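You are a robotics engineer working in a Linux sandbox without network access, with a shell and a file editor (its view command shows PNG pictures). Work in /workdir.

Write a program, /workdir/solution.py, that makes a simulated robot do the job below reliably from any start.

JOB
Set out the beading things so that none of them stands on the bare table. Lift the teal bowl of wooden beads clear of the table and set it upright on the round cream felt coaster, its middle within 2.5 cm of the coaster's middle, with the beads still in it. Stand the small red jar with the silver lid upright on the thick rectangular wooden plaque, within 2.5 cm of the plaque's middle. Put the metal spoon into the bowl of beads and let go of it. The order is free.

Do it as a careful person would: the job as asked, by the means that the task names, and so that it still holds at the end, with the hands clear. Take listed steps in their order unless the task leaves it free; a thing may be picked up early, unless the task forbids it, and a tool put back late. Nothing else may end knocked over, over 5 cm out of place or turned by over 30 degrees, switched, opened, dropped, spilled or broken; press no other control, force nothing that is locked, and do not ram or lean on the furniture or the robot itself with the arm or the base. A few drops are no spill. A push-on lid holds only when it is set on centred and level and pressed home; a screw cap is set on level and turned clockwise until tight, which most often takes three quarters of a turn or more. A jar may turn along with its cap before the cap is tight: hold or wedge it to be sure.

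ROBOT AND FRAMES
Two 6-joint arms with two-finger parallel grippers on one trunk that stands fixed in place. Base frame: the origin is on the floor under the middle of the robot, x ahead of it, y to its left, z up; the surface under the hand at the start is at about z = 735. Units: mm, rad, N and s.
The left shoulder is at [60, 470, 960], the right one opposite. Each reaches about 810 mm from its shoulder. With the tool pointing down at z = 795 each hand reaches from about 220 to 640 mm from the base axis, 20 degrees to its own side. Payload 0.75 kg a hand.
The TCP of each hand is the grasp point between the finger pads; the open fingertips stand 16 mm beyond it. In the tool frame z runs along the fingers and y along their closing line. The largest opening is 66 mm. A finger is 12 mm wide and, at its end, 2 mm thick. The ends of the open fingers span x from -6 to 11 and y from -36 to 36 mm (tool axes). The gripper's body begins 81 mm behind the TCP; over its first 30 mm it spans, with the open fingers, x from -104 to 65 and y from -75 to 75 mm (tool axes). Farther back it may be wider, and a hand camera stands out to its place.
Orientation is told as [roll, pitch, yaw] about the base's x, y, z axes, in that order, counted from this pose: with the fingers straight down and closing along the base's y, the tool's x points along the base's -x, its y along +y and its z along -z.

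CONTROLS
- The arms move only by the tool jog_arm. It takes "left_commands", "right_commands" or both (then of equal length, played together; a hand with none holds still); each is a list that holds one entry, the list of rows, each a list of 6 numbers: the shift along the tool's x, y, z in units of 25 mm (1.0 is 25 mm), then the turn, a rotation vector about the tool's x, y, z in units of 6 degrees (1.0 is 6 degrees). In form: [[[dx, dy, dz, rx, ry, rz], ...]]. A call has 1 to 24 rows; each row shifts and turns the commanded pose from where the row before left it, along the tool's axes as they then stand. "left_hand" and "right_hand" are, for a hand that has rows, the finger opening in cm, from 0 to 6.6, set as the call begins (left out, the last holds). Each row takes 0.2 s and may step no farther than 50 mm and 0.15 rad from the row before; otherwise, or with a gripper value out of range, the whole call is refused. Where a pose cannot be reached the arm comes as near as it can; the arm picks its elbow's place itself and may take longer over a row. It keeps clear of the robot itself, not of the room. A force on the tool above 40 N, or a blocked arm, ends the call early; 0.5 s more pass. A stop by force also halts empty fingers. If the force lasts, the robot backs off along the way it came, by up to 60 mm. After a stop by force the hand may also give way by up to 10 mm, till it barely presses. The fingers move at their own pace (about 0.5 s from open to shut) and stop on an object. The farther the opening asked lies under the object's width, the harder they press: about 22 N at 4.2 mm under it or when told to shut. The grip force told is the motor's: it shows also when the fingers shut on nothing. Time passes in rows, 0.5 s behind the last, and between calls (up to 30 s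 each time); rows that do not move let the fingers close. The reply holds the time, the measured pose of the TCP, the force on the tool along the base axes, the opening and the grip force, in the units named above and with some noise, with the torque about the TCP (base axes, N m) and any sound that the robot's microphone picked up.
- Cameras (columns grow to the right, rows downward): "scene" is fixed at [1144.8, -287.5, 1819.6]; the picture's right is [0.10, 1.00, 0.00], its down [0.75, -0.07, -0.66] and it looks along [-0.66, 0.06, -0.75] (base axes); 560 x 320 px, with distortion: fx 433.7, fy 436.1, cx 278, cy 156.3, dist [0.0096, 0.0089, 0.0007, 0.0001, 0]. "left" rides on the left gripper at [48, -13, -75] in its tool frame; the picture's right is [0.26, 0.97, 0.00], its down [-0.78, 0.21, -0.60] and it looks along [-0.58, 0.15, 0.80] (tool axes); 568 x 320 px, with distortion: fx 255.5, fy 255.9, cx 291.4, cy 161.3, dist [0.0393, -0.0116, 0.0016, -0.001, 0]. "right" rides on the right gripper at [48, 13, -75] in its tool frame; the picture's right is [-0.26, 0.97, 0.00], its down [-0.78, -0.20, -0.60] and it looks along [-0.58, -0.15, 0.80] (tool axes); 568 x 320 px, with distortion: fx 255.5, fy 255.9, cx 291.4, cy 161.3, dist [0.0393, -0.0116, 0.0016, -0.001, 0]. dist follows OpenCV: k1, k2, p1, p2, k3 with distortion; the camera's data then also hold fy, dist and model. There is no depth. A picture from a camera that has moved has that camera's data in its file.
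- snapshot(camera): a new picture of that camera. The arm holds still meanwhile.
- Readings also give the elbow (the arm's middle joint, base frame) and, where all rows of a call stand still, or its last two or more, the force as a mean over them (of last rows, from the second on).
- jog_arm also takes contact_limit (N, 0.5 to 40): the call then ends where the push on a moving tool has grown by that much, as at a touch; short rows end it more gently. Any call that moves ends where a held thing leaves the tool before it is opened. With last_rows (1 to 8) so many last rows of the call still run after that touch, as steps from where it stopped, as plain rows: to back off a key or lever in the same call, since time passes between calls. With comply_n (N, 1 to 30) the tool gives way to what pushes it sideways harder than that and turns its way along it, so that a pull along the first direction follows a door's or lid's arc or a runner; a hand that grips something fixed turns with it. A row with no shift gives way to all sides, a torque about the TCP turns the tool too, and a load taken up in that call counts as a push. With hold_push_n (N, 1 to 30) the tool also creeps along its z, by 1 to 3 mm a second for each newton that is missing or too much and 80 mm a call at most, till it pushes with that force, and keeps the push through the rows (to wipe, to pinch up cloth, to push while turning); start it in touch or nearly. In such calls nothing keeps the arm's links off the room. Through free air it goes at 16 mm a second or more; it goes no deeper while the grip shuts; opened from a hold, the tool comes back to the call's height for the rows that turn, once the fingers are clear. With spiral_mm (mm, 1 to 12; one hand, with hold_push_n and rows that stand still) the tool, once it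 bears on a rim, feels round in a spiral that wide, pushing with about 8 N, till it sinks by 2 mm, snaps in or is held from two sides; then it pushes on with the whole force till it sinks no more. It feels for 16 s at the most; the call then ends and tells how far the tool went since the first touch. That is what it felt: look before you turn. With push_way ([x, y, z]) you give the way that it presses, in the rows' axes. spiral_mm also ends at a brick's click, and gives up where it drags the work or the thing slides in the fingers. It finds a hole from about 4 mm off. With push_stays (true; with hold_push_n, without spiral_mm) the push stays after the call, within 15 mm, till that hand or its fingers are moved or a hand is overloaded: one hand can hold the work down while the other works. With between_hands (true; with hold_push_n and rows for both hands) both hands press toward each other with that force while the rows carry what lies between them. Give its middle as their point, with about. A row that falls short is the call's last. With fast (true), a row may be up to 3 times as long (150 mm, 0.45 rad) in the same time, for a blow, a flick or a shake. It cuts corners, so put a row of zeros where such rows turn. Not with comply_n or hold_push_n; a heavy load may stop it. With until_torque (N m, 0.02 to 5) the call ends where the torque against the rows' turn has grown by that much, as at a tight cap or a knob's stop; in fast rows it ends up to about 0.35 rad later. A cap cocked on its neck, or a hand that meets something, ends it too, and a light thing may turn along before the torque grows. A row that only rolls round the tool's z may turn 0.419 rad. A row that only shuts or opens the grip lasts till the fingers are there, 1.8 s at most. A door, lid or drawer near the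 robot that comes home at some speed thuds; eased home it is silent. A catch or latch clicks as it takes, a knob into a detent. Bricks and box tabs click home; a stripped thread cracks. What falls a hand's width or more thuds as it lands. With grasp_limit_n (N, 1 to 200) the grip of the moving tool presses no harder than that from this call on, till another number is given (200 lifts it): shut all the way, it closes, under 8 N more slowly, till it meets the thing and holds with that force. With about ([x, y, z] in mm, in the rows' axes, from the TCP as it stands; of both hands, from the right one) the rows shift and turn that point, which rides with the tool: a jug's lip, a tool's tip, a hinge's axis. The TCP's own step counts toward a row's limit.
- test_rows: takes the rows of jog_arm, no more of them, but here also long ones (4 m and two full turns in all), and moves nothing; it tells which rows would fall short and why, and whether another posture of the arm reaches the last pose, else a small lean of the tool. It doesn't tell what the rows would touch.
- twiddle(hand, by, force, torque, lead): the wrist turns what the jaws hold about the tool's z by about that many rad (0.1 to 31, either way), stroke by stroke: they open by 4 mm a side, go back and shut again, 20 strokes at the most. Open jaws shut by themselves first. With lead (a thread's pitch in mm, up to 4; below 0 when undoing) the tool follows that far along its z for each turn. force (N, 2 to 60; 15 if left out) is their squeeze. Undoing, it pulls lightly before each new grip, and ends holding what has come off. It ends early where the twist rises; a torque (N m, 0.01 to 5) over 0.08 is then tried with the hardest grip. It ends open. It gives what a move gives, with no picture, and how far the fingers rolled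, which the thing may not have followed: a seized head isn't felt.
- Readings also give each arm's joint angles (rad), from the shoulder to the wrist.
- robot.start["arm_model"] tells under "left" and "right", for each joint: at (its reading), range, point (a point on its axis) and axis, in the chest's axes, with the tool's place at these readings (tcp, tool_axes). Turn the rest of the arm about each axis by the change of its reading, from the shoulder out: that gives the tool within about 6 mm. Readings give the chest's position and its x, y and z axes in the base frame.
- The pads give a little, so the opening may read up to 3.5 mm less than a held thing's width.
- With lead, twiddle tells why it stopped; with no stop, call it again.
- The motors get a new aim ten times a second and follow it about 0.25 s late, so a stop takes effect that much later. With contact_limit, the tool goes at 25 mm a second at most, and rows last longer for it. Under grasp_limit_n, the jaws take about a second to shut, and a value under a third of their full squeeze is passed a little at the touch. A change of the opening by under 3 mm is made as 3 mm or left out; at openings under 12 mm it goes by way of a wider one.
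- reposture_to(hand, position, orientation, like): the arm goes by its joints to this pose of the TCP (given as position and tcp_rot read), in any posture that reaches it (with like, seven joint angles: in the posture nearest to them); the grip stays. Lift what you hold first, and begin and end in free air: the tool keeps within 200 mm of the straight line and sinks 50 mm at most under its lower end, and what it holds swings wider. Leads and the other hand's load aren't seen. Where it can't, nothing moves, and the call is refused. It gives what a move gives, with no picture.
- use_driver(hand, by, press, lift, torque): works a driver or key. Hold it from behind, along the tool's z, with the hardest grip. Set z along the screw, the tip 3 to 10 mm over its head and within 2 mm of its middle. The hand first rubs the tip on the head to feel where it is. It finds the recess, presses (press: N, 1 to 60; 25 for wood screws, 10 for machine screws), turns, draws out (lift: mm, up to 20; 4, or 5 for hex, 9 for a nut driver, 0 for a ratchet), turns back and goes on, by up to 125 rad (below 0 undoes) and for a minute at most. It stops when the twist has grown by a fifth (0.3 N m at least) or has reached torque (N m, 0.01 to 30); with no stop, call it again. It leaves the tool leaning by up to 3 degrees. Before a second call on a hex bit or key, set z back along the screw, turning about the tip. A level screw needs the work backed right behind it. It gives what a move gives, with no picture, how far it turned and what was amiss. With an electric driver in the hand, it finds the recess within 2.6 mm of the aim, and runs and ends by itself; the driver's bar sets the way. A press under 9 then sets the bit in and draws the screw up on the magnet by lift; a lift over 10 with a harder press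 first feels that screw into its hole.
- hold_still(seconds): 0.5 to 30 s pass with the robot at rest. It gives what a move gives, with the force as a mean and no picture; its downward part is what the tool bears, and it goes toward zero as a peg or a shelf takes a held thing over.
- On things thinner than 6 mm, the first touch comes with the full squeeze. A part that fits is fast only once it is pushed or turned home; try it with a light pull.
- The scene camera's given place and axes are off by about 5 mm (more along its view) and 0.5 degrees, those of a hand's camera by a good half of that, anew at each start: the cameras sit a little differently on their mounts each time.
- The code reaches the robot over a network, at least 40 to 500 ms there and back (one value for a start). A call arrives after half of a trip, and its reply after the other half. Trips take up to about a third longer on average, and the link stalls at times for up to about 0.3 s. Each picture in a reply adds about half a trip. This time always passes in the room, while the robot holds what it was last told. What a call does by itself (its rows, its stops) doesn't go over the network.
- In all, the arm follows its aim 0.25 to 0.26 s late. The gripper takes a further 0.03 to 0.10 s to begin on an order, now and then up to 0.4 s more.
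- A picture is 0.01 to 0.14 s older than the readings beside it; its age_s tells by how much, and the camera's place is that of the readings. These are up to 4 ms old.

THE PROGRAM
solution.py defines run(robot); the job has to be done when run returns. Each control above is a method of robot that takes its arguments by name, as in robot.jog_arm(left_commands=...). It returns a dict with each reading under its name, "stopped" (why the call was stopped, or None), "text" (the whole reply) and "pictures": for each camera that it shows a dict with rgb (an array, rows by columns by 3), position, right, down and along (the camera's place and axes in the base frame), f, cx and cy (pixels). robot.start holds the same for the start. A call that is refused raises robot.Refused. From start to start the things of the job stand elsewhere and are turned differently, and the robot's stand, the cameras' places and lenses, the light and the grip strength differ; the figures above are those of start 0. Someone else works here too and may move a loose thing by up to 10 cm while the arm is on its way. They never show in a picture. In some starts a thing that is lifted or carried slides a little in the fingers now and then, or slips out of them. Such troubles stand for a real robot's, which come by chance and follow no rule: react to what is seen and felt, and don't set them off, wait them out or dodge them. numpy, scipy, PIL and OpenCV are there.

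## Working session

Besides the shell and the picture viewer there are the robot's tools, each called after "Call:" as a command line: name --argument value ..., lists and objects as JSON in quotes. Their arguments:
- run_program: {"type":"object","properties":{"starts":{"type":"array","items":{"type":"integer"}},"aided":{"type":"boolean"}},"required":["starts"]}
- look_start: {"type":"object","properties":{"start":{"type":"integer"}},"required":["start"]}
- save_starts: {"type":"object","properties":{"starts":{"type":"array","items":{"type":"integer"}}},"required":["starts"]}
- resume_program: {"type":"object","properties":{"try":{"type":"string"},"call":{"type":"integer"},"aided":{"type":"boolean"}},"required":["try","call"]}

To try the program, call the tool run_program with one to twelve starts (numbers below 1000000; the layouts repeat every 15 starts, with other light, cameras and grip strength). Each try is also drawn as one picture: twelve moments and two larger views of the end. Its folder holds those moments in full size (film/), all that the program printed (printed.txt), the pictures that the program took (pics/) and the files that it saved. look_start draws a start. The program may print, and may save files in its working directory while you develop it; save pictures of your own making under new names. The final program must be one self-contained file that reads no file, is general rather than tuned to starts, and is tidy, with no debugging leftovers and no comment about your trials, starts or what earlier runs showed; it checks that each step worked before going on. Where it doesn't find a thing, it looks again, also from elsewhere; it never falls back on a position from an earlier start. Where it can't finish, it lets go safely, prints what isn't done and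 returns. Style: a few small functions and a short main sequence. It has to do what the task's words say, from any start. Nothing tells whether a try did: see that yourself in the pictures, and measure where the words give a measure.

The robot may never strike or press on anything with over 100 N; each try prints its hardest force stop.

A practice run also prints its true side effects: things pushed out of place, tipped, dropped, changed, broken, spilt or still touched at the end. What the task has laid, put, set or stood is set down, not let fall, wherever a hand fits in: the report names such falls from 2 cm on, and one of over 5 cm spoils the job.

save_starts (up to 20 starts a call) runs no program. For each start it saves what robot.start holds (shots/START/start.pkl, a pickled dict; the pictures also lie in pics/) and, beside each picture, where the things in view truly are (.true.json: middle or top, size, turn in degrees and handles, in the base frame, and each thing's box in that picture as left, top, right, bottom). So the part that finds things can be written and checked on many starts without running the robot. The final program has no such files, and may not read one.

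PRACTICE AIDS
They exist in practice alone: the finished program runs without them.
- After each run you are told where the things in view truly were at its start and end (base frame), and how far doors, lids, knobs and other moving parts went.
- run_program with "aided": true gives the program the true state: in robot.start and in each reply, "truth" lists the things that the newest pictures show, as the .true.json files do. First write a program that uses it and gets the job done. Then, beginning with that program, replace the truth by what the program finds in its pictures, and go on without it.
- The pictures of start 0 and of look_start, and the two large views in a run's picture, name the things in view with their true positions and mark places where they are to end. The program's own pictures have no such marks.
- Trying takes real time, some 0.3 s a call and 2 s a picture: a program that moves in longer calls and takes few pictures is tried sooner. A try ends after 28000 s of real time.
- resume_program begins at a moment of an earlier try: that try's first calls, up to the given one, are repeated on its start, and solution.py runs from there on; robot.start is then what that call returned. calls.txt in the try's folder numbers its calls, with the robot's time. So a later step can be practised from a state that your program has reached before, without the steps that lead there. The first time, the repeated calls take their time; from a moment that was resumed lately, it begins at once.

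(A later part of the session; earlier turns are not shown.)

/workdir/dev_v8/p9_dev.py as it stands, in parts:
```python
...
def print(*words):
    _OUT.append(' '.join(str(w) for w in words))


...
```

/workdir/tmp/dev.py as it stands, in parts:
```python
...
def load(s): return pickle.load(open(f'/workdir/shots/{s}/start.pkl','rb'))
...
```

Call:
run_program --starts '[150,151,152,153,154,155,156,157]'

```text
start 150: the program ran to its end; ended at 310 s after 239 calls; force stops 0; side effects: none; picture: runs/034_start150/film.png
truly, at the start (base frame, mm): wood bead bowl middle [299.0, -23.0, 763.0], turned 97.0 degrees; wool coaster middle [448.0, -294.0, 741.0], turned 2.0 degrees; bead jar middle [460.0, -418.0, 768.0], turned 44.0 degrees; wooden plaque middle [547.0, -147.0, 743.0], turned -171.0 degrees; bead spoon middle [424.0, -110.0, 742.0], turned -96.0 degrees; black caddy cup middle [537.0, 197.0, 827.0], turned -90.0 degrees; felt pen middle [535.0, 282.0, 860.0], turned -90.0 degrees; felt pen middle [587.0, 273.0, 860.0], turned -90.0 degrees; black caddy cup middle [643.0, 168.0, 827.0], turned -90.0 degrees; turning tool caddy basket middle [604.0, 236.0, 804.0], turned to -0.0 degrees (shut 0.0, open 360.0); felt pen middle [544.0, 334.0, 860.0], turned -90.0 degrees; felt pen middle [641.0, 253.0, 860.0], turned -90.0 degrees; black caddy cup middle [565.0, 303.0, 827.0], turned -90.0 degrees; felt pen middle [596.0, 324.0, 860.0], turned -90.0 degrees; felt pen middle [693.0, 244.0, 860.0], turned -90.0 degrees; chipboard picture postcard middle [580.0, -660.0, 736.0], turned -90.0 degrees
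truly, at the end (base frame, mm): wood bead bowl middle [448.0, -310.0, 775.0], turned 134.0 degrees; wool coaster middle [448.0, -294.0, 741.0], turned 2.0 degrees; bead jar middle [545.0, -150.0, 784.0], turned 149.0 degrees; wooden plaque middle [547.0, -147.0, 743.0], turned -171.0 degrees; bead spoon middle [426.0, -317.0, 791.0], turned 16.0 degrees; felt pen middle [544.0, 334.0, 860.0], turned -90.0 degrees; felt pen middle [535.0, 282.0, 860.0], turned -90.0 degrees; felt pen middle [596.0, 324.0, 860.0], turned -90.0 degrees; black caddy cup middle [565.0, 303.0, 827.0], turned -90.0 degrees; felt pen middle [587.0, 273.0, 860.0], turned -90.0 degrees; felt pen middle [651.0, 305.0, 860.0], turned -90.0 degrees; black caddy cup middle [537.0, 197.0, 827.0], turned -90.0 degrees; felt pen middle [641.0, 253.0, 860.0], turned -90.0 degrees; turning tool caddy basket middle [604.0, 236.0, 804.0], turned to -0.0 degrees (shut 0.0, open 360.0)
truly, parts that move: turning tool caddy basket turns from 0 (shut) to 360 (open) degrees: -0 at the start, -0 to -0 on the way, -0 at the end

start 151: the program ran to its end; ended at 357 s after 318 calls; force stops 0; side effects: none; picture: runs/034_start151/film.png
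truly, at the start (base frame, mm): wood bead bowl middle [326.0, 11.0, 763.0], turned -151.0 degrees; wool coaster middle [325.0, -173.0, 741.0], turned 108.0 degrees; bead jar middle [328.0, -291.0, 768.0], turned 145.0 degrees; wooden plaque middle [523.0, -280.0, 743.0], turned 125.0 degrees; bead spoon middle [568.0, -46.0, 742.0], turned 5.0 degrees; black caddy cup middle [537.0, 197.0, 827.0], turned -90.0 degrees; felt pen middle [535.0, 282.0, 860.0], turned -90.0 degrees; felt pen middle [587.0, 273.0, 860.0], turned -90.0 degrees; black caddy cup middle [643.0, 168.0, 827.0], turned -90.0 degrees; turning tool caddy basket middle [604.0, 236.0, 804.0], turned to -0.0 degrees (shut 0.0, open 360.0); felt pen middle [544.0, 334.0, 860.0], turned -90.0 degrees; black caddy cup middle [565.0, 303.0, 827.0], turned -90.0 degrees; felt pen middle [641.0, 253.0, 860.0], turned -90.0 degrees; felt pen middle [596.0, 324.0, 860.0], turned -90.0 degrees; felt pen middle [693.0, 244.0, 860.0], turned -90.0 degrees; felt pen middle [651.0, 305.0, 860.0], turned -90.0 degrees
truly, at the end (base frame, mm): wood bead bowl middle [322.0, -175.0, 775.0], turned -88.0 degrees; wool coaster middle [325.0, -173.0, 741.0], turned 108.0 degrees; bead jar middle [525.0, -288.0, 784.0], turned -151.0 degrees; wooden plaque middle [523.0, -280.0, 743.0], turned 126.0 degrees; bead spoon middle [329.0, -202.0, 792.0], turned 88.0 degrees; felt pen middle [544.0, 334.0, 860.0], turned -90.0 degrees; felt pen middle [535.0, 282.0, 860.0], turned -90.0 degrees; felt pen middle [596.0, 324.0, 860.0], turned -90.0 degrees; black caddy cup middle [565.0, 303.0, 827.0], turned -90.0 degrees; felt pen middle [587.0, 273.0, 860.0], turned -90.0 degrees; felt pen middle [651.0, 305.0, 860.0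], turned -90.0 degrees; black caddy cup middle [537.0, 197.0, 827.0], turned -90.0 degrees; felt pen middle [641.0, 253.0, 860.0], turned -90.0 degrees; turning tool caddy basket middle [604.0, 236.0, 804.0], turned to -0.0 degrees (shut 0.0, open 360.0)
truly, parts that move: turning tool caddy basket turns from 0 (shut) to 360 (open) degrees: -0 at the start, -0 to -0 on the way, -0 at the end
Trying again: the jar is not where it should be

start 152: the program ran to its end; ended at 347 s after 243 calls; force stops 0; side effects: none; picture: runs/034_start152/film.png
truly, at the start (base frame, mm): wood bead bowl middle [348.0, 48.0, 763.0], turned -63.0 degrees; wool coaster middle [321.0, -213.0, 741.0], turned -146.0 degrees; bead jar middle [400.0, -335.0, 768.0], turned -38.0 degrees; wooden plaque middle [555.0, -266.0, 743.0], turned 100.0 degrees; bead spoon middle [521.0, -1.0, 742.0], turned 106.0 degrees; black caddy cup middle [537.0, 247.0, 827.0], turned -90.0 degrees; felt pen middle [535.0, 332.0, 860.0], turned -90.0 degrees; felt pen middle [587.0, 322.0, 860.0], turned -91.0 degrees
truly, at the end (base frame, mm): wood bead bowl middle [313.0, -218.0, 775.0], turned -6.0 degrees; wool coaster middle [321.0, -213.0, 741.0], turned -146.0 degrees; bead jar middle [554.0, -268.0, 784.0], turned -51.0 degrees; wooden plaque middle [555.0, -266.0, 743.0], turned 100.0 degrees; bead spoon middle [288.0, -228.0, 792.0], turned 38.0 degrees; felt pen middle [535.0, 332.0, 860.0], turned -90.0 degrees; felt pen middle [587.0, 322.0, 860.0], turned -91.0 degrees; black caddy cup middle [566.0, 353.0, 827.0], turned -90.0 degrees; black caddy cup middle [537.0, 247.0, 827.0], turned -90.0 degrees; felt pen middle [651.0, 355.0, 860.0],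 turned -91.0 degrees; felt pen middle [641.0, 303.0, 860.0], turned -90.0 degrees; turning tool caddy basket middle [604.0, 285.0, 804.0], turned to -0.0 degrees (shut 0.0, open 360.0); black caddy cup middle [672.0, 324.0, 827.0], turned -90.0 degrees; felt pen middle [693.0, 294.0, 860.0], turned -91.0 degrees; chipboard picture postcard middle [580.0, -610.0, 736.0], turned -90.0 degrees
truly, parts that move: turning tool caddy basket turns from 0 (shut) to 360 (open) degrees: -0 at the start, -0 to -0 on the way, -0 at the end
Trying again: the jar is not where it should be

start 153: the program ran to its end; ended at 483 s after 322 calls; force stops 0; side effects: none; picture: runs/034_start153/film.png
truly, at the start (base frame, mm): wood bead bowl middle [340.0, 50.0, 763.0], turned -146.0 degrees; wool coaster middle [312.0, -185.0, 741.0], turned -180.0 degrees; bead jar middle [419.0, -302.0, 768.0], turned 38.0 degrees; wooden plaque middle [583.0, -27.0, 743.0], turned 16.0 degrees; bead spoon middle [530.0, 110.0, 742.0], turned 148.0 degrees
truly, at the end (base frame, mm): wood bead bowl middle [311.0, -188.0, 775.0], turned -96.0 degrees; wool coaster middle [312.0, -185.0, 741.0], turned -180.0 degrees; bead jar middle [584.0, -32.0, 784.0], turned -35.0 degrees; wooden plaque middle [583.0, -27.0, 743.0], turned 16.0 degrees; bead spoon middle [297.0, -200.0, 791.0], turned 47.0 degrees; felt pen middle [585.0, 382.0, 860.0], turned -90.0 degrees; felt pen middle [595.0, 434.0, 860.0], turned -91.0 degrees; black caddy cup middle [616.0, 403.0, 827.0], turned -90.0 degrees; black caddy cup middle [587.0, 297.0, 827.0], turned -90.0 degrees; turning tool caddy basket middle [654.0, 335.0, 804.0], turned to -0.0 degrees (shut 0.0, open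 360.0)
truly, parts that move: turning tool caddy basket turns from 0 (shut) to 360 (open) degrees: -0 at the start, -0 to -0 on the way, -0 at the end

start 154: the program ran to its end; ended at 1665 s after 1402 calls; force stops 10, the hardest at 40 N; side effects: felt pen was pushed out of place; felt pen was pushed out of place; felt pen was pushed out of place; felt pen was pushed out of place; picture: runs/034_start154/film.png
truly, at the start (base frame, mm): wood bead bowl middle [298.0, -53.0, 763.0], turned 6.0 degrees; wool coaster middle [305.0, -221.0, 741.0], turned -180.0 degrees; bead jar middle [387.0, -343.0, 768.0], turned 24.0 degrees; wooden plaque middle [587.0, -216.0, 743.0], turned -100.0 degrees; bead spoon middle [560.0, 134.0, 742.0], turned -131.0 degrees; black caddy cup middle [537.0, 297.0, 827.0], turned -90.0 degrees; black caddy cup middle [643.0, 268.0, 827.0], turned -90.0 degrees; felt pen middle [535.0, 382.0, 860.0], turned -90.0 degrees; paint bottle middle [750.0, 45.0, 784.0], turned -140.0 degrees; felt pen middle [587.0, 372.0, 860.0], turned -91.0 degrees; turning tool caddy basket middle [604.0, 335.0, 804.0], turned to -0.0 degrees (shut 0.0, open 360.0)
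truly, at the end (base frame, mm): wood bead bowl middle [300.0, -225.0, 775.0], turned 25.0 degrees; wool coaster middle [305.0, -221.0, 741.0], turned -180.0 degrees; bead jar middle [584.0, -215.0, 784.0], turned 134.0 degrees; wooden plaque middle [587.0, -216.0, 743.0], turned -100.0 degrees; bead spoon middle [284.0, -239.0, 789.0], turned 37.0 degrees; felt pen middle [566.0, 393.0, 858.0], turned -94.0 degrees; felt pen middle [569.0, 411.0, 852.0], turned -135.0 degrees; felt pen middle [586.0, 397.0, 851.0], turned -71.0 degrees; black caddy cup middle [533.0, 321.0, 827.0], turned -111.0 degrees; felt pen middle [612.0, 423.0, 853.0], turned -127.0 degrees; black caddy cup middle [590.0, 413.0, 827.0], turned -108.0 degrees; felt pen middle [651.0, 335.0, 860.0], turned -113.0 degrees; turning tool caddy basket middle [605.0, 336.0, 804.0], turned to -18.3 degrees (shut 0.0, open 360.0); felt pen middle [659.0, 356.0, 853.0], turned -111.0 degrees; felt pen middle [673.0, 341.0, 851.0], turned -42.0 degrees; chipboard picture postcard middle [580.0, -560.0, 736.0], turned -90.0 degrees
truly, parts that move: turning tool caddy basket turns from 0 (shut) to 360 (open) degrees: -0 at the start, -20.1 to 0.1 on the way, -18.3 at the end
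Trying again: stopped in row 3 (left hand): the held thing left the tool; the commanded pose is now the measured one
Trying again: the hand did not arrive
Trying again: stopped in row 3 (left hand): the force on the tool passed its limit at 40 N (the readings are from after the stop); the commanded pose is now the measured one
Trying again: stopped in row 3 (left hand): the force on the tool passed its limit at 40 N (the readings are from after the stop); the commanded pose is now the measured one
Trying again: stopped in row 3 (left hand): the force on the tool passed its limit at 40 N (the readings are from after the stop); the commanded pose is now the measured one
Trying again: stopped in row 3 (left hand): the force on the tool passed its limit at 40 N (the readings are from after the stop); the commanded pose is now the measured one
Trying again: stopped in row 3 (left hand): the force on the tool passed its limit at 40 N (the readings are from after the stop); the commanded pose is now the measured one
Trying again: stopped in row 5 (left hand): the held thing left the tool; the commanded pose is now the measured one
Trying again: stopped in row 3 (left hand): the force on the tool passed its limit at 40 N (the readings are from after the stop); the commanded pose is now the measured one
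Trying again: stopped in row 3 (left hand): the force on the tool passed its limit at 40 N (the readings are from after the stop); the commanded pose is now the measured one
Trying again: stopped in row 3 (left hand): the force on the tool passed its limit at 40 N (the readings are from after the stop); the commanded pose is now the measured one
Trying again: the spoon is not where it should be
Trying again: stopped in row 3 (left hand): the force on the tool passed its limit at 40 N (the readings are from after the stop); the commanded pose is now the measured one
Trying again: stopped in row 5 (left hand): the held thing left the tool; the commanded pose is now the measured one
Trying again: the spoon is not where it should be
Trying again: stopped in row 3 (left hand): the force on the tool passed its limit at 40 N (the readings are from after the stop); the commanded pose is now the measured one
Trying again: stopped in row 10 (left hand): the held thing left the tool; the commanded pose is now the measured one

start 155: the program ran to its end; ended at 400 s after 339 calls; force stops 0; side effects: none; picture: runs/034_start155/film.png
truly, at the start (base frame, mm): wood bead bowl middle [285.0, -38.0, 763.0], turned 135.0 degrees; wool coaster middle [395.0, -351.0, 741.0], turned 103.0 degrees; bead jar middle [278.0, -415.0, 768.0], turned 141.0 degrees; wooden plaque middle [537.0, -281.0, 743.0], turned 17.0 degrees; bead spoon middle [527.0, 30.0, 742.0], turned -85.0 degrees; black caddy cup middle [537.0, 197.0, 827.0], turned -90.0 degrees; felt pen middle [535.0, 282.0, 860.0], turned -90.0 degrees; black caddy cup middle [643.0, 168.0, 827.0], turned -90.0 degrees; felt pen middle [587.0, 272.0, 860.0], turned -91.0 degrees; turning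 tool caddy basket middle [604.0, 235.0, 804.0], turned to -0.0 degrees (shut 0.0, open 360.0); felt pen middle [544.0, 334.0, 860.0], turned -91.0 degrees; black caddy cup middle [566.0, 303.0, 827.0], turned -90.0 degrees
truly, at the end (base frame, mm): wood bead bowl middle [385.0, -348.0, 775.0], turned 113.0 degrees; wool coaster middle [394.0, -351.0, 741.0], turned 103.0 degrees; bead jar middle [528.0, -279.0, 784.0], turned 66.0 degrees; wooden plaque middle [537.0, -281.0, 743.0], turned 17.0 degrees; bead spoon middle [353.0, -353.0, 792.0], turned 9.0 degrees; felt pen middle [544.0, 334.0, 860.0], turned -91.0 degrees; felt pen middle [535.0, 282.0, 860.0], turned -90.0 degrees; felt pen middle [596.0, 324.0, 860.0], turned -90.0 degrees; black caddy cup middle [566.0, 303.0, 827.0], turned -90.0 degrees; felt pen middle [587.0, 272.0, 860.0], turned -91.0 degrees; felt pen middle [651.0, 305.0, 860.0], turned -91.0 degrees; black caddy cup middle [537.0, 197.0, 827.0], turned -90.0 degrees; felt pen middle [641.0, 253.0, 860.0], turned -90.0 degrees; turning tool caddy basket middle [604.0, 235.0, 804.0], turned to -0.0 degrees (shut 0.0, open 360.0)
truly, parts that move: turning tool caddy basket turns from 0 (shut) to 360 (open) degrees: -0 at the start, -0 to -0 on the way, -0 at the end
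Trying again: the bowl is not in the fingers

start 156: the program ran to its end; ended at 441 s after 323 calls; force stops 0; side effects: none; picture: runs/034_start156/film.png
truly, at the start (base frame, mm): wood bead bowl middle [425.0, 157.0, 763.0], turned 83.0 degrees; wool coaster middle [334.0, -93.0, 741.0], turned -17.0 degrees; bead jar middle [525.0, -238.0, 768.0], turned -59.0 degrees; wooden plaque middle [573.0, -57.0, 743.0], turned -76.0 degrees; bead spoon middle [583.0, 160.0, 742.0], turned 66.0 degrees; black caddy cup middle [587.0, 347.0, 827.0], turned -90.0 degrees; felt pen middle [585.0, 432.0, 860.0], turned -90.0 degrees
truly, at the end (base frame, mm): wood bead bowl middle [332.0, -90.0, 775.0], turned 25.0 degrees; wool coaster middle [334.0, -94.0, 741.0], turned -17.0 degrees; bead jar middle [575.0, -51.0, 784.0], turned 43.0 degrees; wooden plaque middle [573.0, -57.0, 743.0], turned -76.0 degrees; bead spoon middle [310.0, -86.0, 791.0], turned 21.0 degrees; felt pen middle [585.0, 432.0, 860.0], turned -90.0 degrees; felt pen middle [595.0, 484.0, 860.0], turned -91.0 degrees; felt pen middle [637.0, 422.0, 860.0], turned -91.0 degrees; black caddy cup middle [587.0, 347.0, 827.0], turned -90.0 degrees; black caddy cup middle [616.0, 453.0, 827.0], turned -90.0 degrees; felt pen middle [646.0, 474.0, 860.0], turned -90.0 degrees; felt pen middle [691.0, 403.0, 860.0], turned -90.0 degrees; turning tool caddy basket middle [654.0, 385.0, 804.0], turned to -0.0 degrees (shut 0.0, open 360.0); felt pen middle [701.0, 455.0, 860.0], turned -91.0 degrees
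truly, parts that move: turning tool caddy basket turns from 0 (shut) to 360 (open) degrees: -0 at the start, -0 to -0 on the way, -0 at the end
Trying again: stopped in row 15 (right hand): the held thing left the tool; the commanded pose is now the measured one
Trying again: stopped in row 12 (right hand): the held thing left the tool; the commanded pose is now the measured one

start 157: the program ran to its end; ended at 371 s after 312 calls; force stops 0; side effects: none; picture: runs/034_start157/film.png
truly, at the start (base frame, mm): wood bead bowl middle [389.0, 100.0, 763.0], turned -157.0 degrees; wool coaster middle [371.0, -93.0, 741.0], turned 80.0 degrees; bead jar middle [384.0, -213.0, 768.0], turned -56.0 degrees; wooden plaque middle [604.0, -260.0, 743.0], turned -117.0 degrees; bead spoon middle [639.0, -87.0, 742.0], turned -151.0 degrees
truly, at the end (base frame, mm): wood bead bowl middle [370.0, -97.0, 775.0], turned 128.0 degrees; wool coaster middle [371.0, -94.0, 741.0], turned 80.0 degrees; bead jar middle [603.0, -265.0, 784.0], turned -155.0 degrees; wooden plaque middle [604.0, -260.0, 743.0], turned -117.0 degrees; bead spoon middle [384.0, -122.0, 791.0], turned 116.0 degrees; black caddy cup middle [637.0, 297.0, 827.0], turned -90.0 degrees
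truly, parts that move: turning tool caddy basket turns from 0 (shut) to 360 (open) degrees: -0 at the start, -0 to -0 on the way, -0 at the end
```

```bash
cd /workdir/runs/034_start154; ls film; python - <<'E'
import glob,json,numpy as np,os
for f in sorted(glob.glob('pics/*.json')):
    if 'true' in f: continue
    c=json.load(open(f)); n=os.path.basename(f)[:-5]
    if 130<int(n.split('_')[0])<480: print(n, '' if 'scene' in n else np.round(c['position']).astype(int).tolist(),end='; ')
E
```

```text
00_0s.png
01_89s.png
02_163s.png
03_359s.png
04_566s.png
05_764s.png
06_1000s.png
07_1200s.png
08_1284s.png
09_1406s.png
10_1534s.png
11_1665s.png
142_scene ; 182_right [325, -304, 943]; 186_scene ; 190_left [534, 160, 946]; 192_left [545, 162, 895]; 248_scene ; 251_left [514, 157, 945]; 253_left [535, 162, 891]; 333_scene ; 336_left [516, 150, 947]; 338_left [537, 162, 894]; 409_scene ; 412_left [513, 158, 945]; 414_left [527, 163, 893]; 
```

View /workdir/runs/034_start154/film.png

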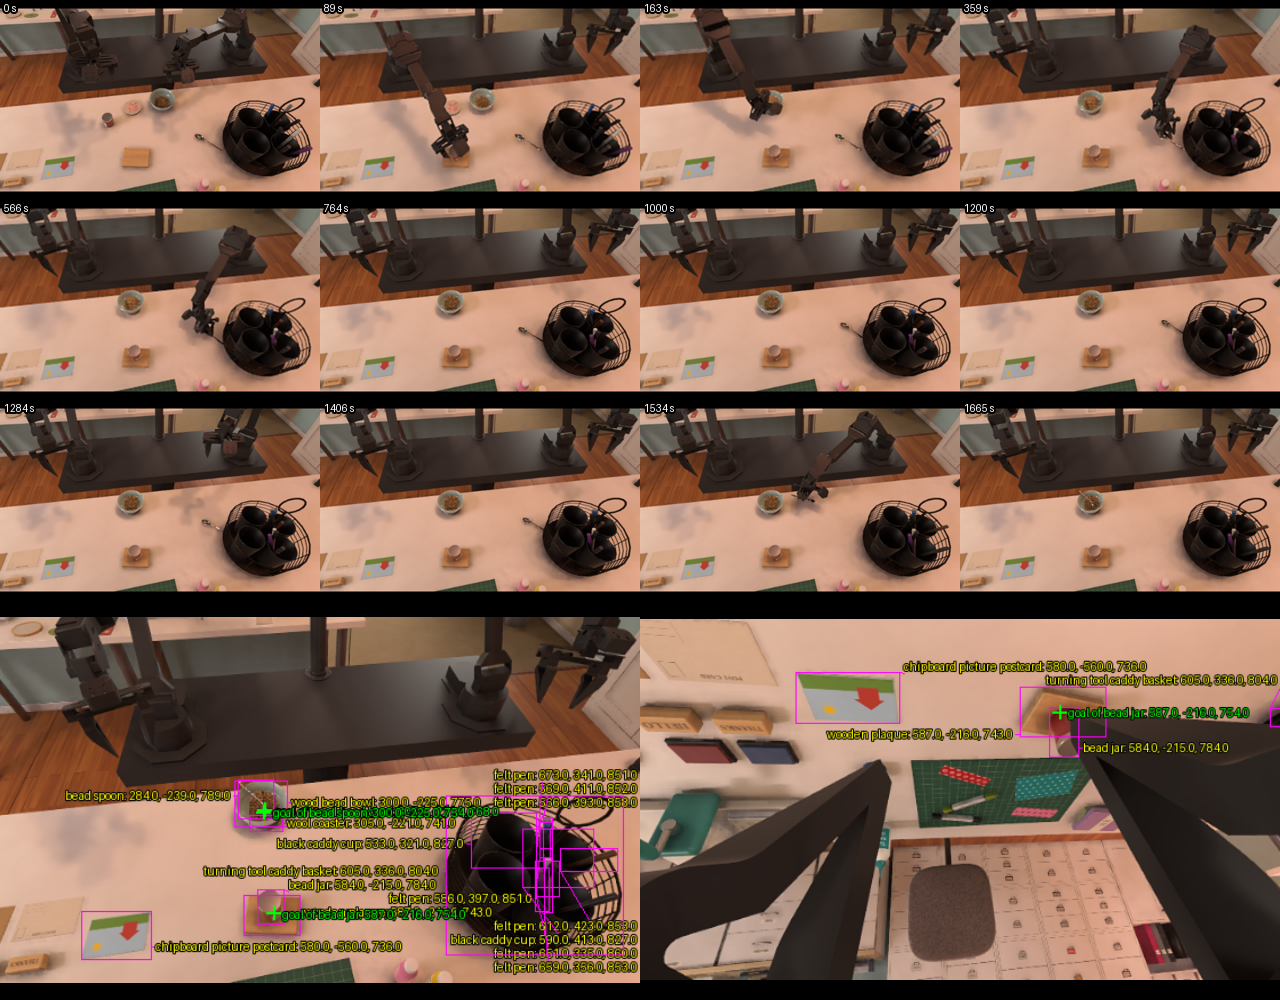

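```bash
cd /workdir; ls; ls -d 0*start154* runs/*154* tries/*154* 2>/dev/null; find . -maxdepth 2 -name "*start154*"
```

```text
dev
dev_v1
dev_v2
dev_v3
dev_v4
dev_v5
dev_v6
dev_v7
dev_v8
pics
runs
shots
solution.py
start0
tmp
runs/034_start154
./runs/034_start154
```

```bash
cd /workdir; cat dev/p0_head.py dev/p1_vision.py
```

```text
"""Set out the beading things: jar on the plaque, bowl on the coaster, spoon in the bowl.

Each round parks the hands, looks at the table and makes one move, till all three things are seen in place.
Units are mm and rad, in the base frame.
A hand pose is (x, y, z, roll, pitch, yaw): straight down, then pitched, rolled and yawed.
A thing's place is (x, y, z, yaw) of the middle of its foot.
"""
from collections import namedtuple
from contextlib import suppress
from copy import copy

import cv2
import numpy as np
from scipy.spatial.transform import Rotation

TABLE = 735.0
SHOULDER = {"left": np.array([60.0, 470.0, 960.0]), "right": np.array([60.0, -470.0, 960.0])}
rad = np.radians


def wrap(angle):
    return (angle + np.pi) % (2 * np.pi) - np.pi


def apart(a, b):
    """Level distance between two places or poses."""
    return float(np.hypot(a[0] - b[0], a[1] - b[1]))


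# ---------------------------------------------------------------- seeing

def grid(centre, half_x, half_y, step):
    x, y = np.meshgrid(np.arange(-half_x, half_x + 1, step), np.arange(-half_y, half_y + 1, step))
    return np.c_[x.ravel(), y.ravel()] + centre[:2]


def ring(radius, z, count=24, start=0.0, end=360.0):
    angles = rad(start + (end - start) * (np.arange(count) + 0.5) / count)
    return np.c_[radius * np.cos(angles), radius * np.sin(angles), np.full(count, z)]


def disc(radius, z):
    return np.vstack([ring(radius, z, 12), ring(0.6 * radius, z, 8), ring(0.2 * radius, z, 3)])


def line(a, b, count=8):
    return np.linspace(a, b, count)


def frame(x, y, z):
    corners = [(x, y, z), (-x, y, z), (-x, -y, z), (x, -y, z), (x, y, z)]
    return [line(a, b, 10)[1:-1] for a, b in zip(corners, corners[1:])]


def mirrored(points):
    return [points, points * [1, -1, 1]]


def lying(points):
    """Points of the jar as they lie when it has fallen, with its foot toward x."""
    return points[:, ::-1] * [-1, 1, 1] + [33, 0, 25]


WORKTOP = grid(np.array([480.0, 0.0]), 260, 560, 4)  # where things are searched for
# A thing's look in its own axes. period: the turn that brings it back to itself (0: round, x toward the camera);
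# mark: a cue that has to show near its middle, and the height of that; outlines with their weight;
# patches: (cue, points, weight); the scores that count as seen: least anywhere, faint where it is expected.
Look = namedtuple("Look", "period mark outlines weight patches least faint")
STEM = line((18, 0, 8), (-66, 0, 6), 16)
ROUND_SPOON = np.vstack([*mirrored(STEM + [0, 13, 0]), ring(1, 1, 10, -130, 130) * [34, 23, 8] + [46, 0, 0],
                         line((-78, 0, 5), (-90, 0, 5), 5)])
ROUND_PLAQUE = np.vstack(frame(76, 58, 8))
JAR_RIMS = [ring(radius, z, 10, -70, 70) for radius, z in ((26, 66), (26, 55), (24.5, 0))]
LOOKS = {
    "bowl": Look(0, ("wood", 22), [ring(69, 56, 40, 80, 280), ring(67, 56, 24, -80, 80)], 0.8,
                 [("wood", disc(24, 22), 0.3), ("wood", ring(58, 50), -0.3), ("teal", ring(62, 53), 0.3),
                  ("teal", ring(78, 56, 16, 90, 270), -0.2)], 0.7, 0.55),
    "coaster": Look(0, ("pink", 12), [ring(50, 12, 40)], 0.8,
                    [("pink", disc(22, 12), 0.5), ("pink", ring(44, 12), -0.5), ("thin", ring(42, 12), -0.3),
                     ("plain", ring(44, 12), 0.1)], 0.65, 0.55),
    "jar": Look(0, ("red", 45), [ring(26, 66, 32), ring(26, 55, 8, -70, 70), ring(24.5, 0, 8, -70, 70),
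                                 *mirrored(line((0, 25, 4), (0, 25, 30), 4))], 0.9,
                [("red", np.vstack([ring(24, z, 7, -65, 65) for z in (8, 25, 42, 49)]), 0.4),
                 ("red", disc(18, 66), -0.15), ("red", ring(38, 0, 9, -70, 70), -0.3),
                 ("plain", ring(38, 0, 9, -70, 70), 0.1)], 0.6, 0.5),
    "fallen jar": Look(2 * np.pi, ("red", 35),
                       [*map(lying, JAR_RIMS), *mirrored(lying(line((0, 25, 4), (0, 25, 62), 12)))], 0.9,
                       [("red", lying(np.vstack([ring(24, z, 7, -65, 65) for z in (5, 12, 25, 42, 49)])), 0.5),
                        ("red", lying(ring(26, 62, 7, -65, 65)), -0.3), ("red", ring(50, 20), -0.5)], 0.6, 0.5),
    "plaque": Look(np.pi, ("tan", 16), frame(59, 41.5, 16), 0.8,
                   [("tan", np.vstack([disc(20, 16), *frame(50, 33, 16)]), 0.4),
                    ("wood", ROUND_PLAQUE, -0.3), ("plain", ROUND_PLAQUE, 0.2)], 0.9, 0.85),
    "spoon": Look(2 * np.pi, ("thin", 8), [ring(1, 1, 20, -150, 150) * [24, 14, 10] + [46, 0, 0],
                                           *mirrored(line((18, 2.2, 8), (-66, 4.2, 6), 16))], 0.6,
                  [("thin", STEM, 0.4), ("metal", disc(1, 1) * [20, 11, 7] + [46, 0, 0], 0.4),
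                   ("thin", ROUND_SPOON, -0.8), ("plain", ROUND_SPOON, 0.3)], 1.0, 0.88),
    "handle": Look(2 * np.pi, None, [line((80, 0, 32), (-6, 0, 67), 24)], 1.0, [], 0.4, 0.4),
    "caddy": Look(0, None, [ring(156, 157, 48, 70, 290)], 0.8,
                  [("dark", ring(155, 157, 48, 70, 290), 0.4), ("dark", ring(170, 157, 40, 70, 290), -0.4),
                   ("thin", ring(144, 157, 40, 70, 290), 0.2), ("thin", ring(173, 157, 40, 70, 290), -0.2),
                   ("dark", np.vstack([disc(100, 130), disc(110, 30)]), 0.2),
                   ("dark", ring(190, 10, 12, -70, 70), -0.2)], 0.6, 0.25),
}


def ramp(values, low, high):
    return np.clip((values - low) / (high - low), 0, 1)


def blur(image, sigma):
    return cv2.GaussianBlur(image, (0, 0), sigma)


def square(size):
    return np.ones((int(size) | 1,) * 2, np.uint8)


def sample(image, pixels):
    return cv2.remap(image, pixels, None, cv2.INTER_LINEAR)


class View:
    """One picture, turned into maps of colour cues (relative to the table's colour) and of edge directions."""

    def __init__(self, picture, fingertips=None):
        self.camera, self.fingertips = picture, fingertips
        self.pixel = (picture["position"][2] - TABLE) / picture["f"] * 1.25
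        logs = np.log(blur(picture["rgb"].astype(np.float32), 0.7) + 8)
        light = logs.mean(2)
        r, g, b = np.moveaxis(logs - np.median(logs[light > np.percentile(light, 75)], 0), 2, 0)
        red, blue, light = r - g, b - g, (r + g + b) / 3
        self.hidden = hidden = self.big_dark_things((light < -1.35) & (red < 0.35))
        shade = cv2.morphologyEx(light, cv2.MORPH_BLACKHAT, square(36 / self.pixel))
        fine = square(max(5, 14 / self.pixel))
        thin = cv2.morphologyEx(light, cv2.MORPH_CLOSE, fine) - cv2.morphologyEx(light, cv2.MORPH_OPEN, fine)
        cues = {
            "wood": ramp(-blue, 0.1, 0.24) * ramp(red, 0.0, 0.1) * ramp(red, 0.5, 0.38),
            "tan": ramp(red - blue, 0.05, 0.4) * ramp(-blue, 0.02, 0.1) * ramp(light, -1.1, -0.8),
            "teal": ramp(-red, 0.0, 0.12),
            "red": ramp(red, 0.06, 0.3) * ramp(blue, -0.28, -0.16) * ramp(light, -0.1, -0.4),
            "pink": ramp(red, 0.1, 0.22) * ramp(abs(blue), 0.25, 0.15) * ramp(light, -0.9, -0.6),
            "plain": ramp(abs(red), 0.25, 0.15) * ramp(abs(blue), 0.3, 0.2) * ramp(light, -1.1, -0.8),
            "metal": ramp(shade, 0.15, 0.6) * ramp(np.hypot(red, blue), 0.45, 0.3),
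            "thin": ramp(thin, 0.06, 0.35),
        }
        self.cues = {name: blur((cue * ~hidden).astype(np.float32), 0.6) for name, cue in cues.items()}
        self.cues["dark"] = blur(ramp(-light, 0.4, 1.0), 0.6)
        dx, dy = (cv2.Sobel(logs, -1, *order, scale=1 / 8) for order in ((1, 0), (0, 1)))
        xx, yy, xy = ((a * b).mean(2) for a, b in ((dx, dx), (dy, dy), (dx, dy)))
        gain = (~hidden | (fingertips is None)) / (xx + yy + 0.025 ** 2)
        self.edges = blur(np.dstack([yy - xx, -2 * xy]) * gain[..., None], 1.0)

    @staticmethod
    def big_dark_things(dark):
        """The robot's own parts and the caddy, which hide what lies behind them."""
        solid = cv2.morphologyEx(dark.astype(np.uint8), cv2.MORPH_OPEN, square(5))
        _, labels, stats, _ = cv2.connectedComponentsWithStats(solid)
        big = (stats[:, cv2.CC_STAT_AREA] > 2000)[labels] & (solid > 0)
        return cv2.dilate(big.astype(np.uint8), square(7)) > 0

    def blanked(self, cylinders):
        """The view without what the upright cylinders (place, radius, height) cover."""
        keep = np.ones(self.hidden.shape, np.float32)
        for place, radius, height in cylinders:
            points = self.project(np.vstack([ring(0.85 * radius, 0), ring(radius + 5, height)]) + place[:3])
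            cv2.fillConvexPoly(keep, cv2.convexHull(points.astype(np.int32)), 0)
        view = copy(self)
        view.edges, view.cues = self.edges * keep[..., None], {name: cue * keep for name, cue in self.cues.items()}
        return view

    def project(self, points):
        camera = self.camera
        x, y, z = np.moveaxis((points - camera["position"]) @ np.array(
            [camera["right"], camera["down"], camera["along"]]).T, -1, 0)
        x, y = (np.clip(v / np.maximum(z, 1), -1.6, 1.6) for v in (x, y))
        k1, k2, p1, p2, k3 = camera.get("dist", (0,) * 5)
        r = x * x + y * y
        gain = 1 + r * (k1 + r * (k2 + r * k3))
        u = camera["cx"] + camera["f"] * (x * gain + 2 * p1 * x * y + p2 * (r + 2 * x * x))
        v = camera["cy"] + camera.get("fy", camera["f"]) * (y * gain + p1 * (r + 2 * y * y) + 2 * p2 * x * y)
        return np.stack([u, v], -1).astype(np.float32)

    def pixels(self, look, points, fits):
        """Where the points show for each fit (x, y, z, yaw, and the hand's unknown lean about x and y)."""
        toward = self.camera["position"][:2] - fits[:, :2]
        yaw = fits[:, 3:4] if look.period else np.arctan2(toward[:, 1:], toward[:, :1])
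        x, y, z = points.T
        world = fits[:, None, :3] + np.stack([x * np.cos(yaw) - y * np.sin(yaw), x * np.sin(yaw) + y * np.cos(yaw),
                                              z + 0 * yaw], -1)
        if self.fingertips is not None:
            world += np.cross((fits[:, [4, 5, 5]] * [1, 1, 0])[:, None], world - self.fingertips)
        return self.project(world)

    def match(self, look, fits):
        """How well the picture shows the look at each fit."""
        along = []
        for outline in look.outlines:
            pixels = self.pixels(look, outline, fits)
            du, dv = np.moveaxis(np.gradient(pixels, axis=1), -1, 0)
            way = np.stack([du * du - dv * dv, 2 * du * dv], -1) / (du * du + dv * dv + 1e-6)[..., None]
            along.append((sample(self.edges, pixels) * way).sum(-1))
        score = look.weight * np.hstack(along).mean(1)
        for cue, points, weight in look.patches:
            score += weight * sample(self.cues[cue], self.pixels(look, points, fits)).mean(1)
        return score

    def find(self, look, spots, z, yaws=None):
        """The best place of the look at or near the spots (x, y), and its score."""
        if look.mark:
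            cue, height = look.mark
            marks = cv2.dilate(self.cues[cue], square(24 / self.pixel))
            parts = np.array_split(np.c_[spots, np.full(len(spots), z + height)], len(spots) // 9000 + 1)
            spots = spots[np.hstack([sample(marks, self.project(part[None]))[0] for part in parts]) > 0.2]
        fits = np.c_[spots, np.full(len(spots), z), np.zeros((len(spots), 3))]
        if yaws is None:
            yaws = np.arange(0, look.period, rad(9)) if look.period else [0.0]
        fits = np.vstack([fits + [0, 0, 0, yaw, 0, 0] for yaw in yaws])
        if not len(fits):
            return None, 0.0
        scores = np.concatenate([self.match(look, part) for part in np.array_split(fits, len(fits) // 4000 + 1)])
        found = []
        for _ in range(4):
            best = fits[scores.argmax()]
            found.append(self.refine(look, best))
            scores[(np.hypot(*(fits - best)[:, :2].T) < 12) & (abs(wrap(fits[:, 3] - best[3])) < 1)] = -9
        return max(found, key=lambda result: result[1])

    def near(self, name, place, reach):
        """The thing's best place within reach of an expected one, and its score."""
        look = LOOKS[name]
        yaws = place[3] + rad(np.arange(-20, 21, 5)) if look.period else None
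        found, score = self.find(look, grid(place, reach, reach, 3), place[2], yaws)
        if found is None:
            return None, 0.0
        if name == "jar" and self.find(LOOKS["fallen jar"], grid(found, 24, 24, 4), place[2])[1] > score:
            return None, 0.0
        return np.r_[found[:2], place[2], found[3] if look.period else place[3]], score

    def table_edge(self):
        """The x from which on the table's bare top shows."""
        xs = np.arange(150, 451, 5)
        across = np.array([line((x, -400, TABLE), (x, 400, TABLE), 40) for x in xs])
        return xs[np.cumsum(0.55 - sample(self.cues["plain"], self.project(across)).mean(1)).argmax()]

    def refine(self, look, fit):
        """Shrinking random search round a fit. A hand camera's height and lean are only roughly known."""
        doubt = np.array([4.0, 0.05, 0.05]) * (self.fingertips is not None)
        spread = np.array([4, 4, doubt[0], 0.07, *doubt[1:] * 0.6])
        random, prior = np.random.default_rng(0), fit[[2, 4, 5]]
        for _ in range(14):
            fits = fit + spread * random.normal(size=(200, 6))
            scores = self.match(look, fits) - 0.012 * (((fits[:, [2, 4, 5]] - prior) / (doubt + 1e-9)) ** 2).sum(1)
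            elite = fits[np.argsort(-scores)[:12]]
            fit, spread = elite.mean(0), 0.5 * spread + 0.6 * elite.std(0)
        return fit[:4], float(scores.max())
```

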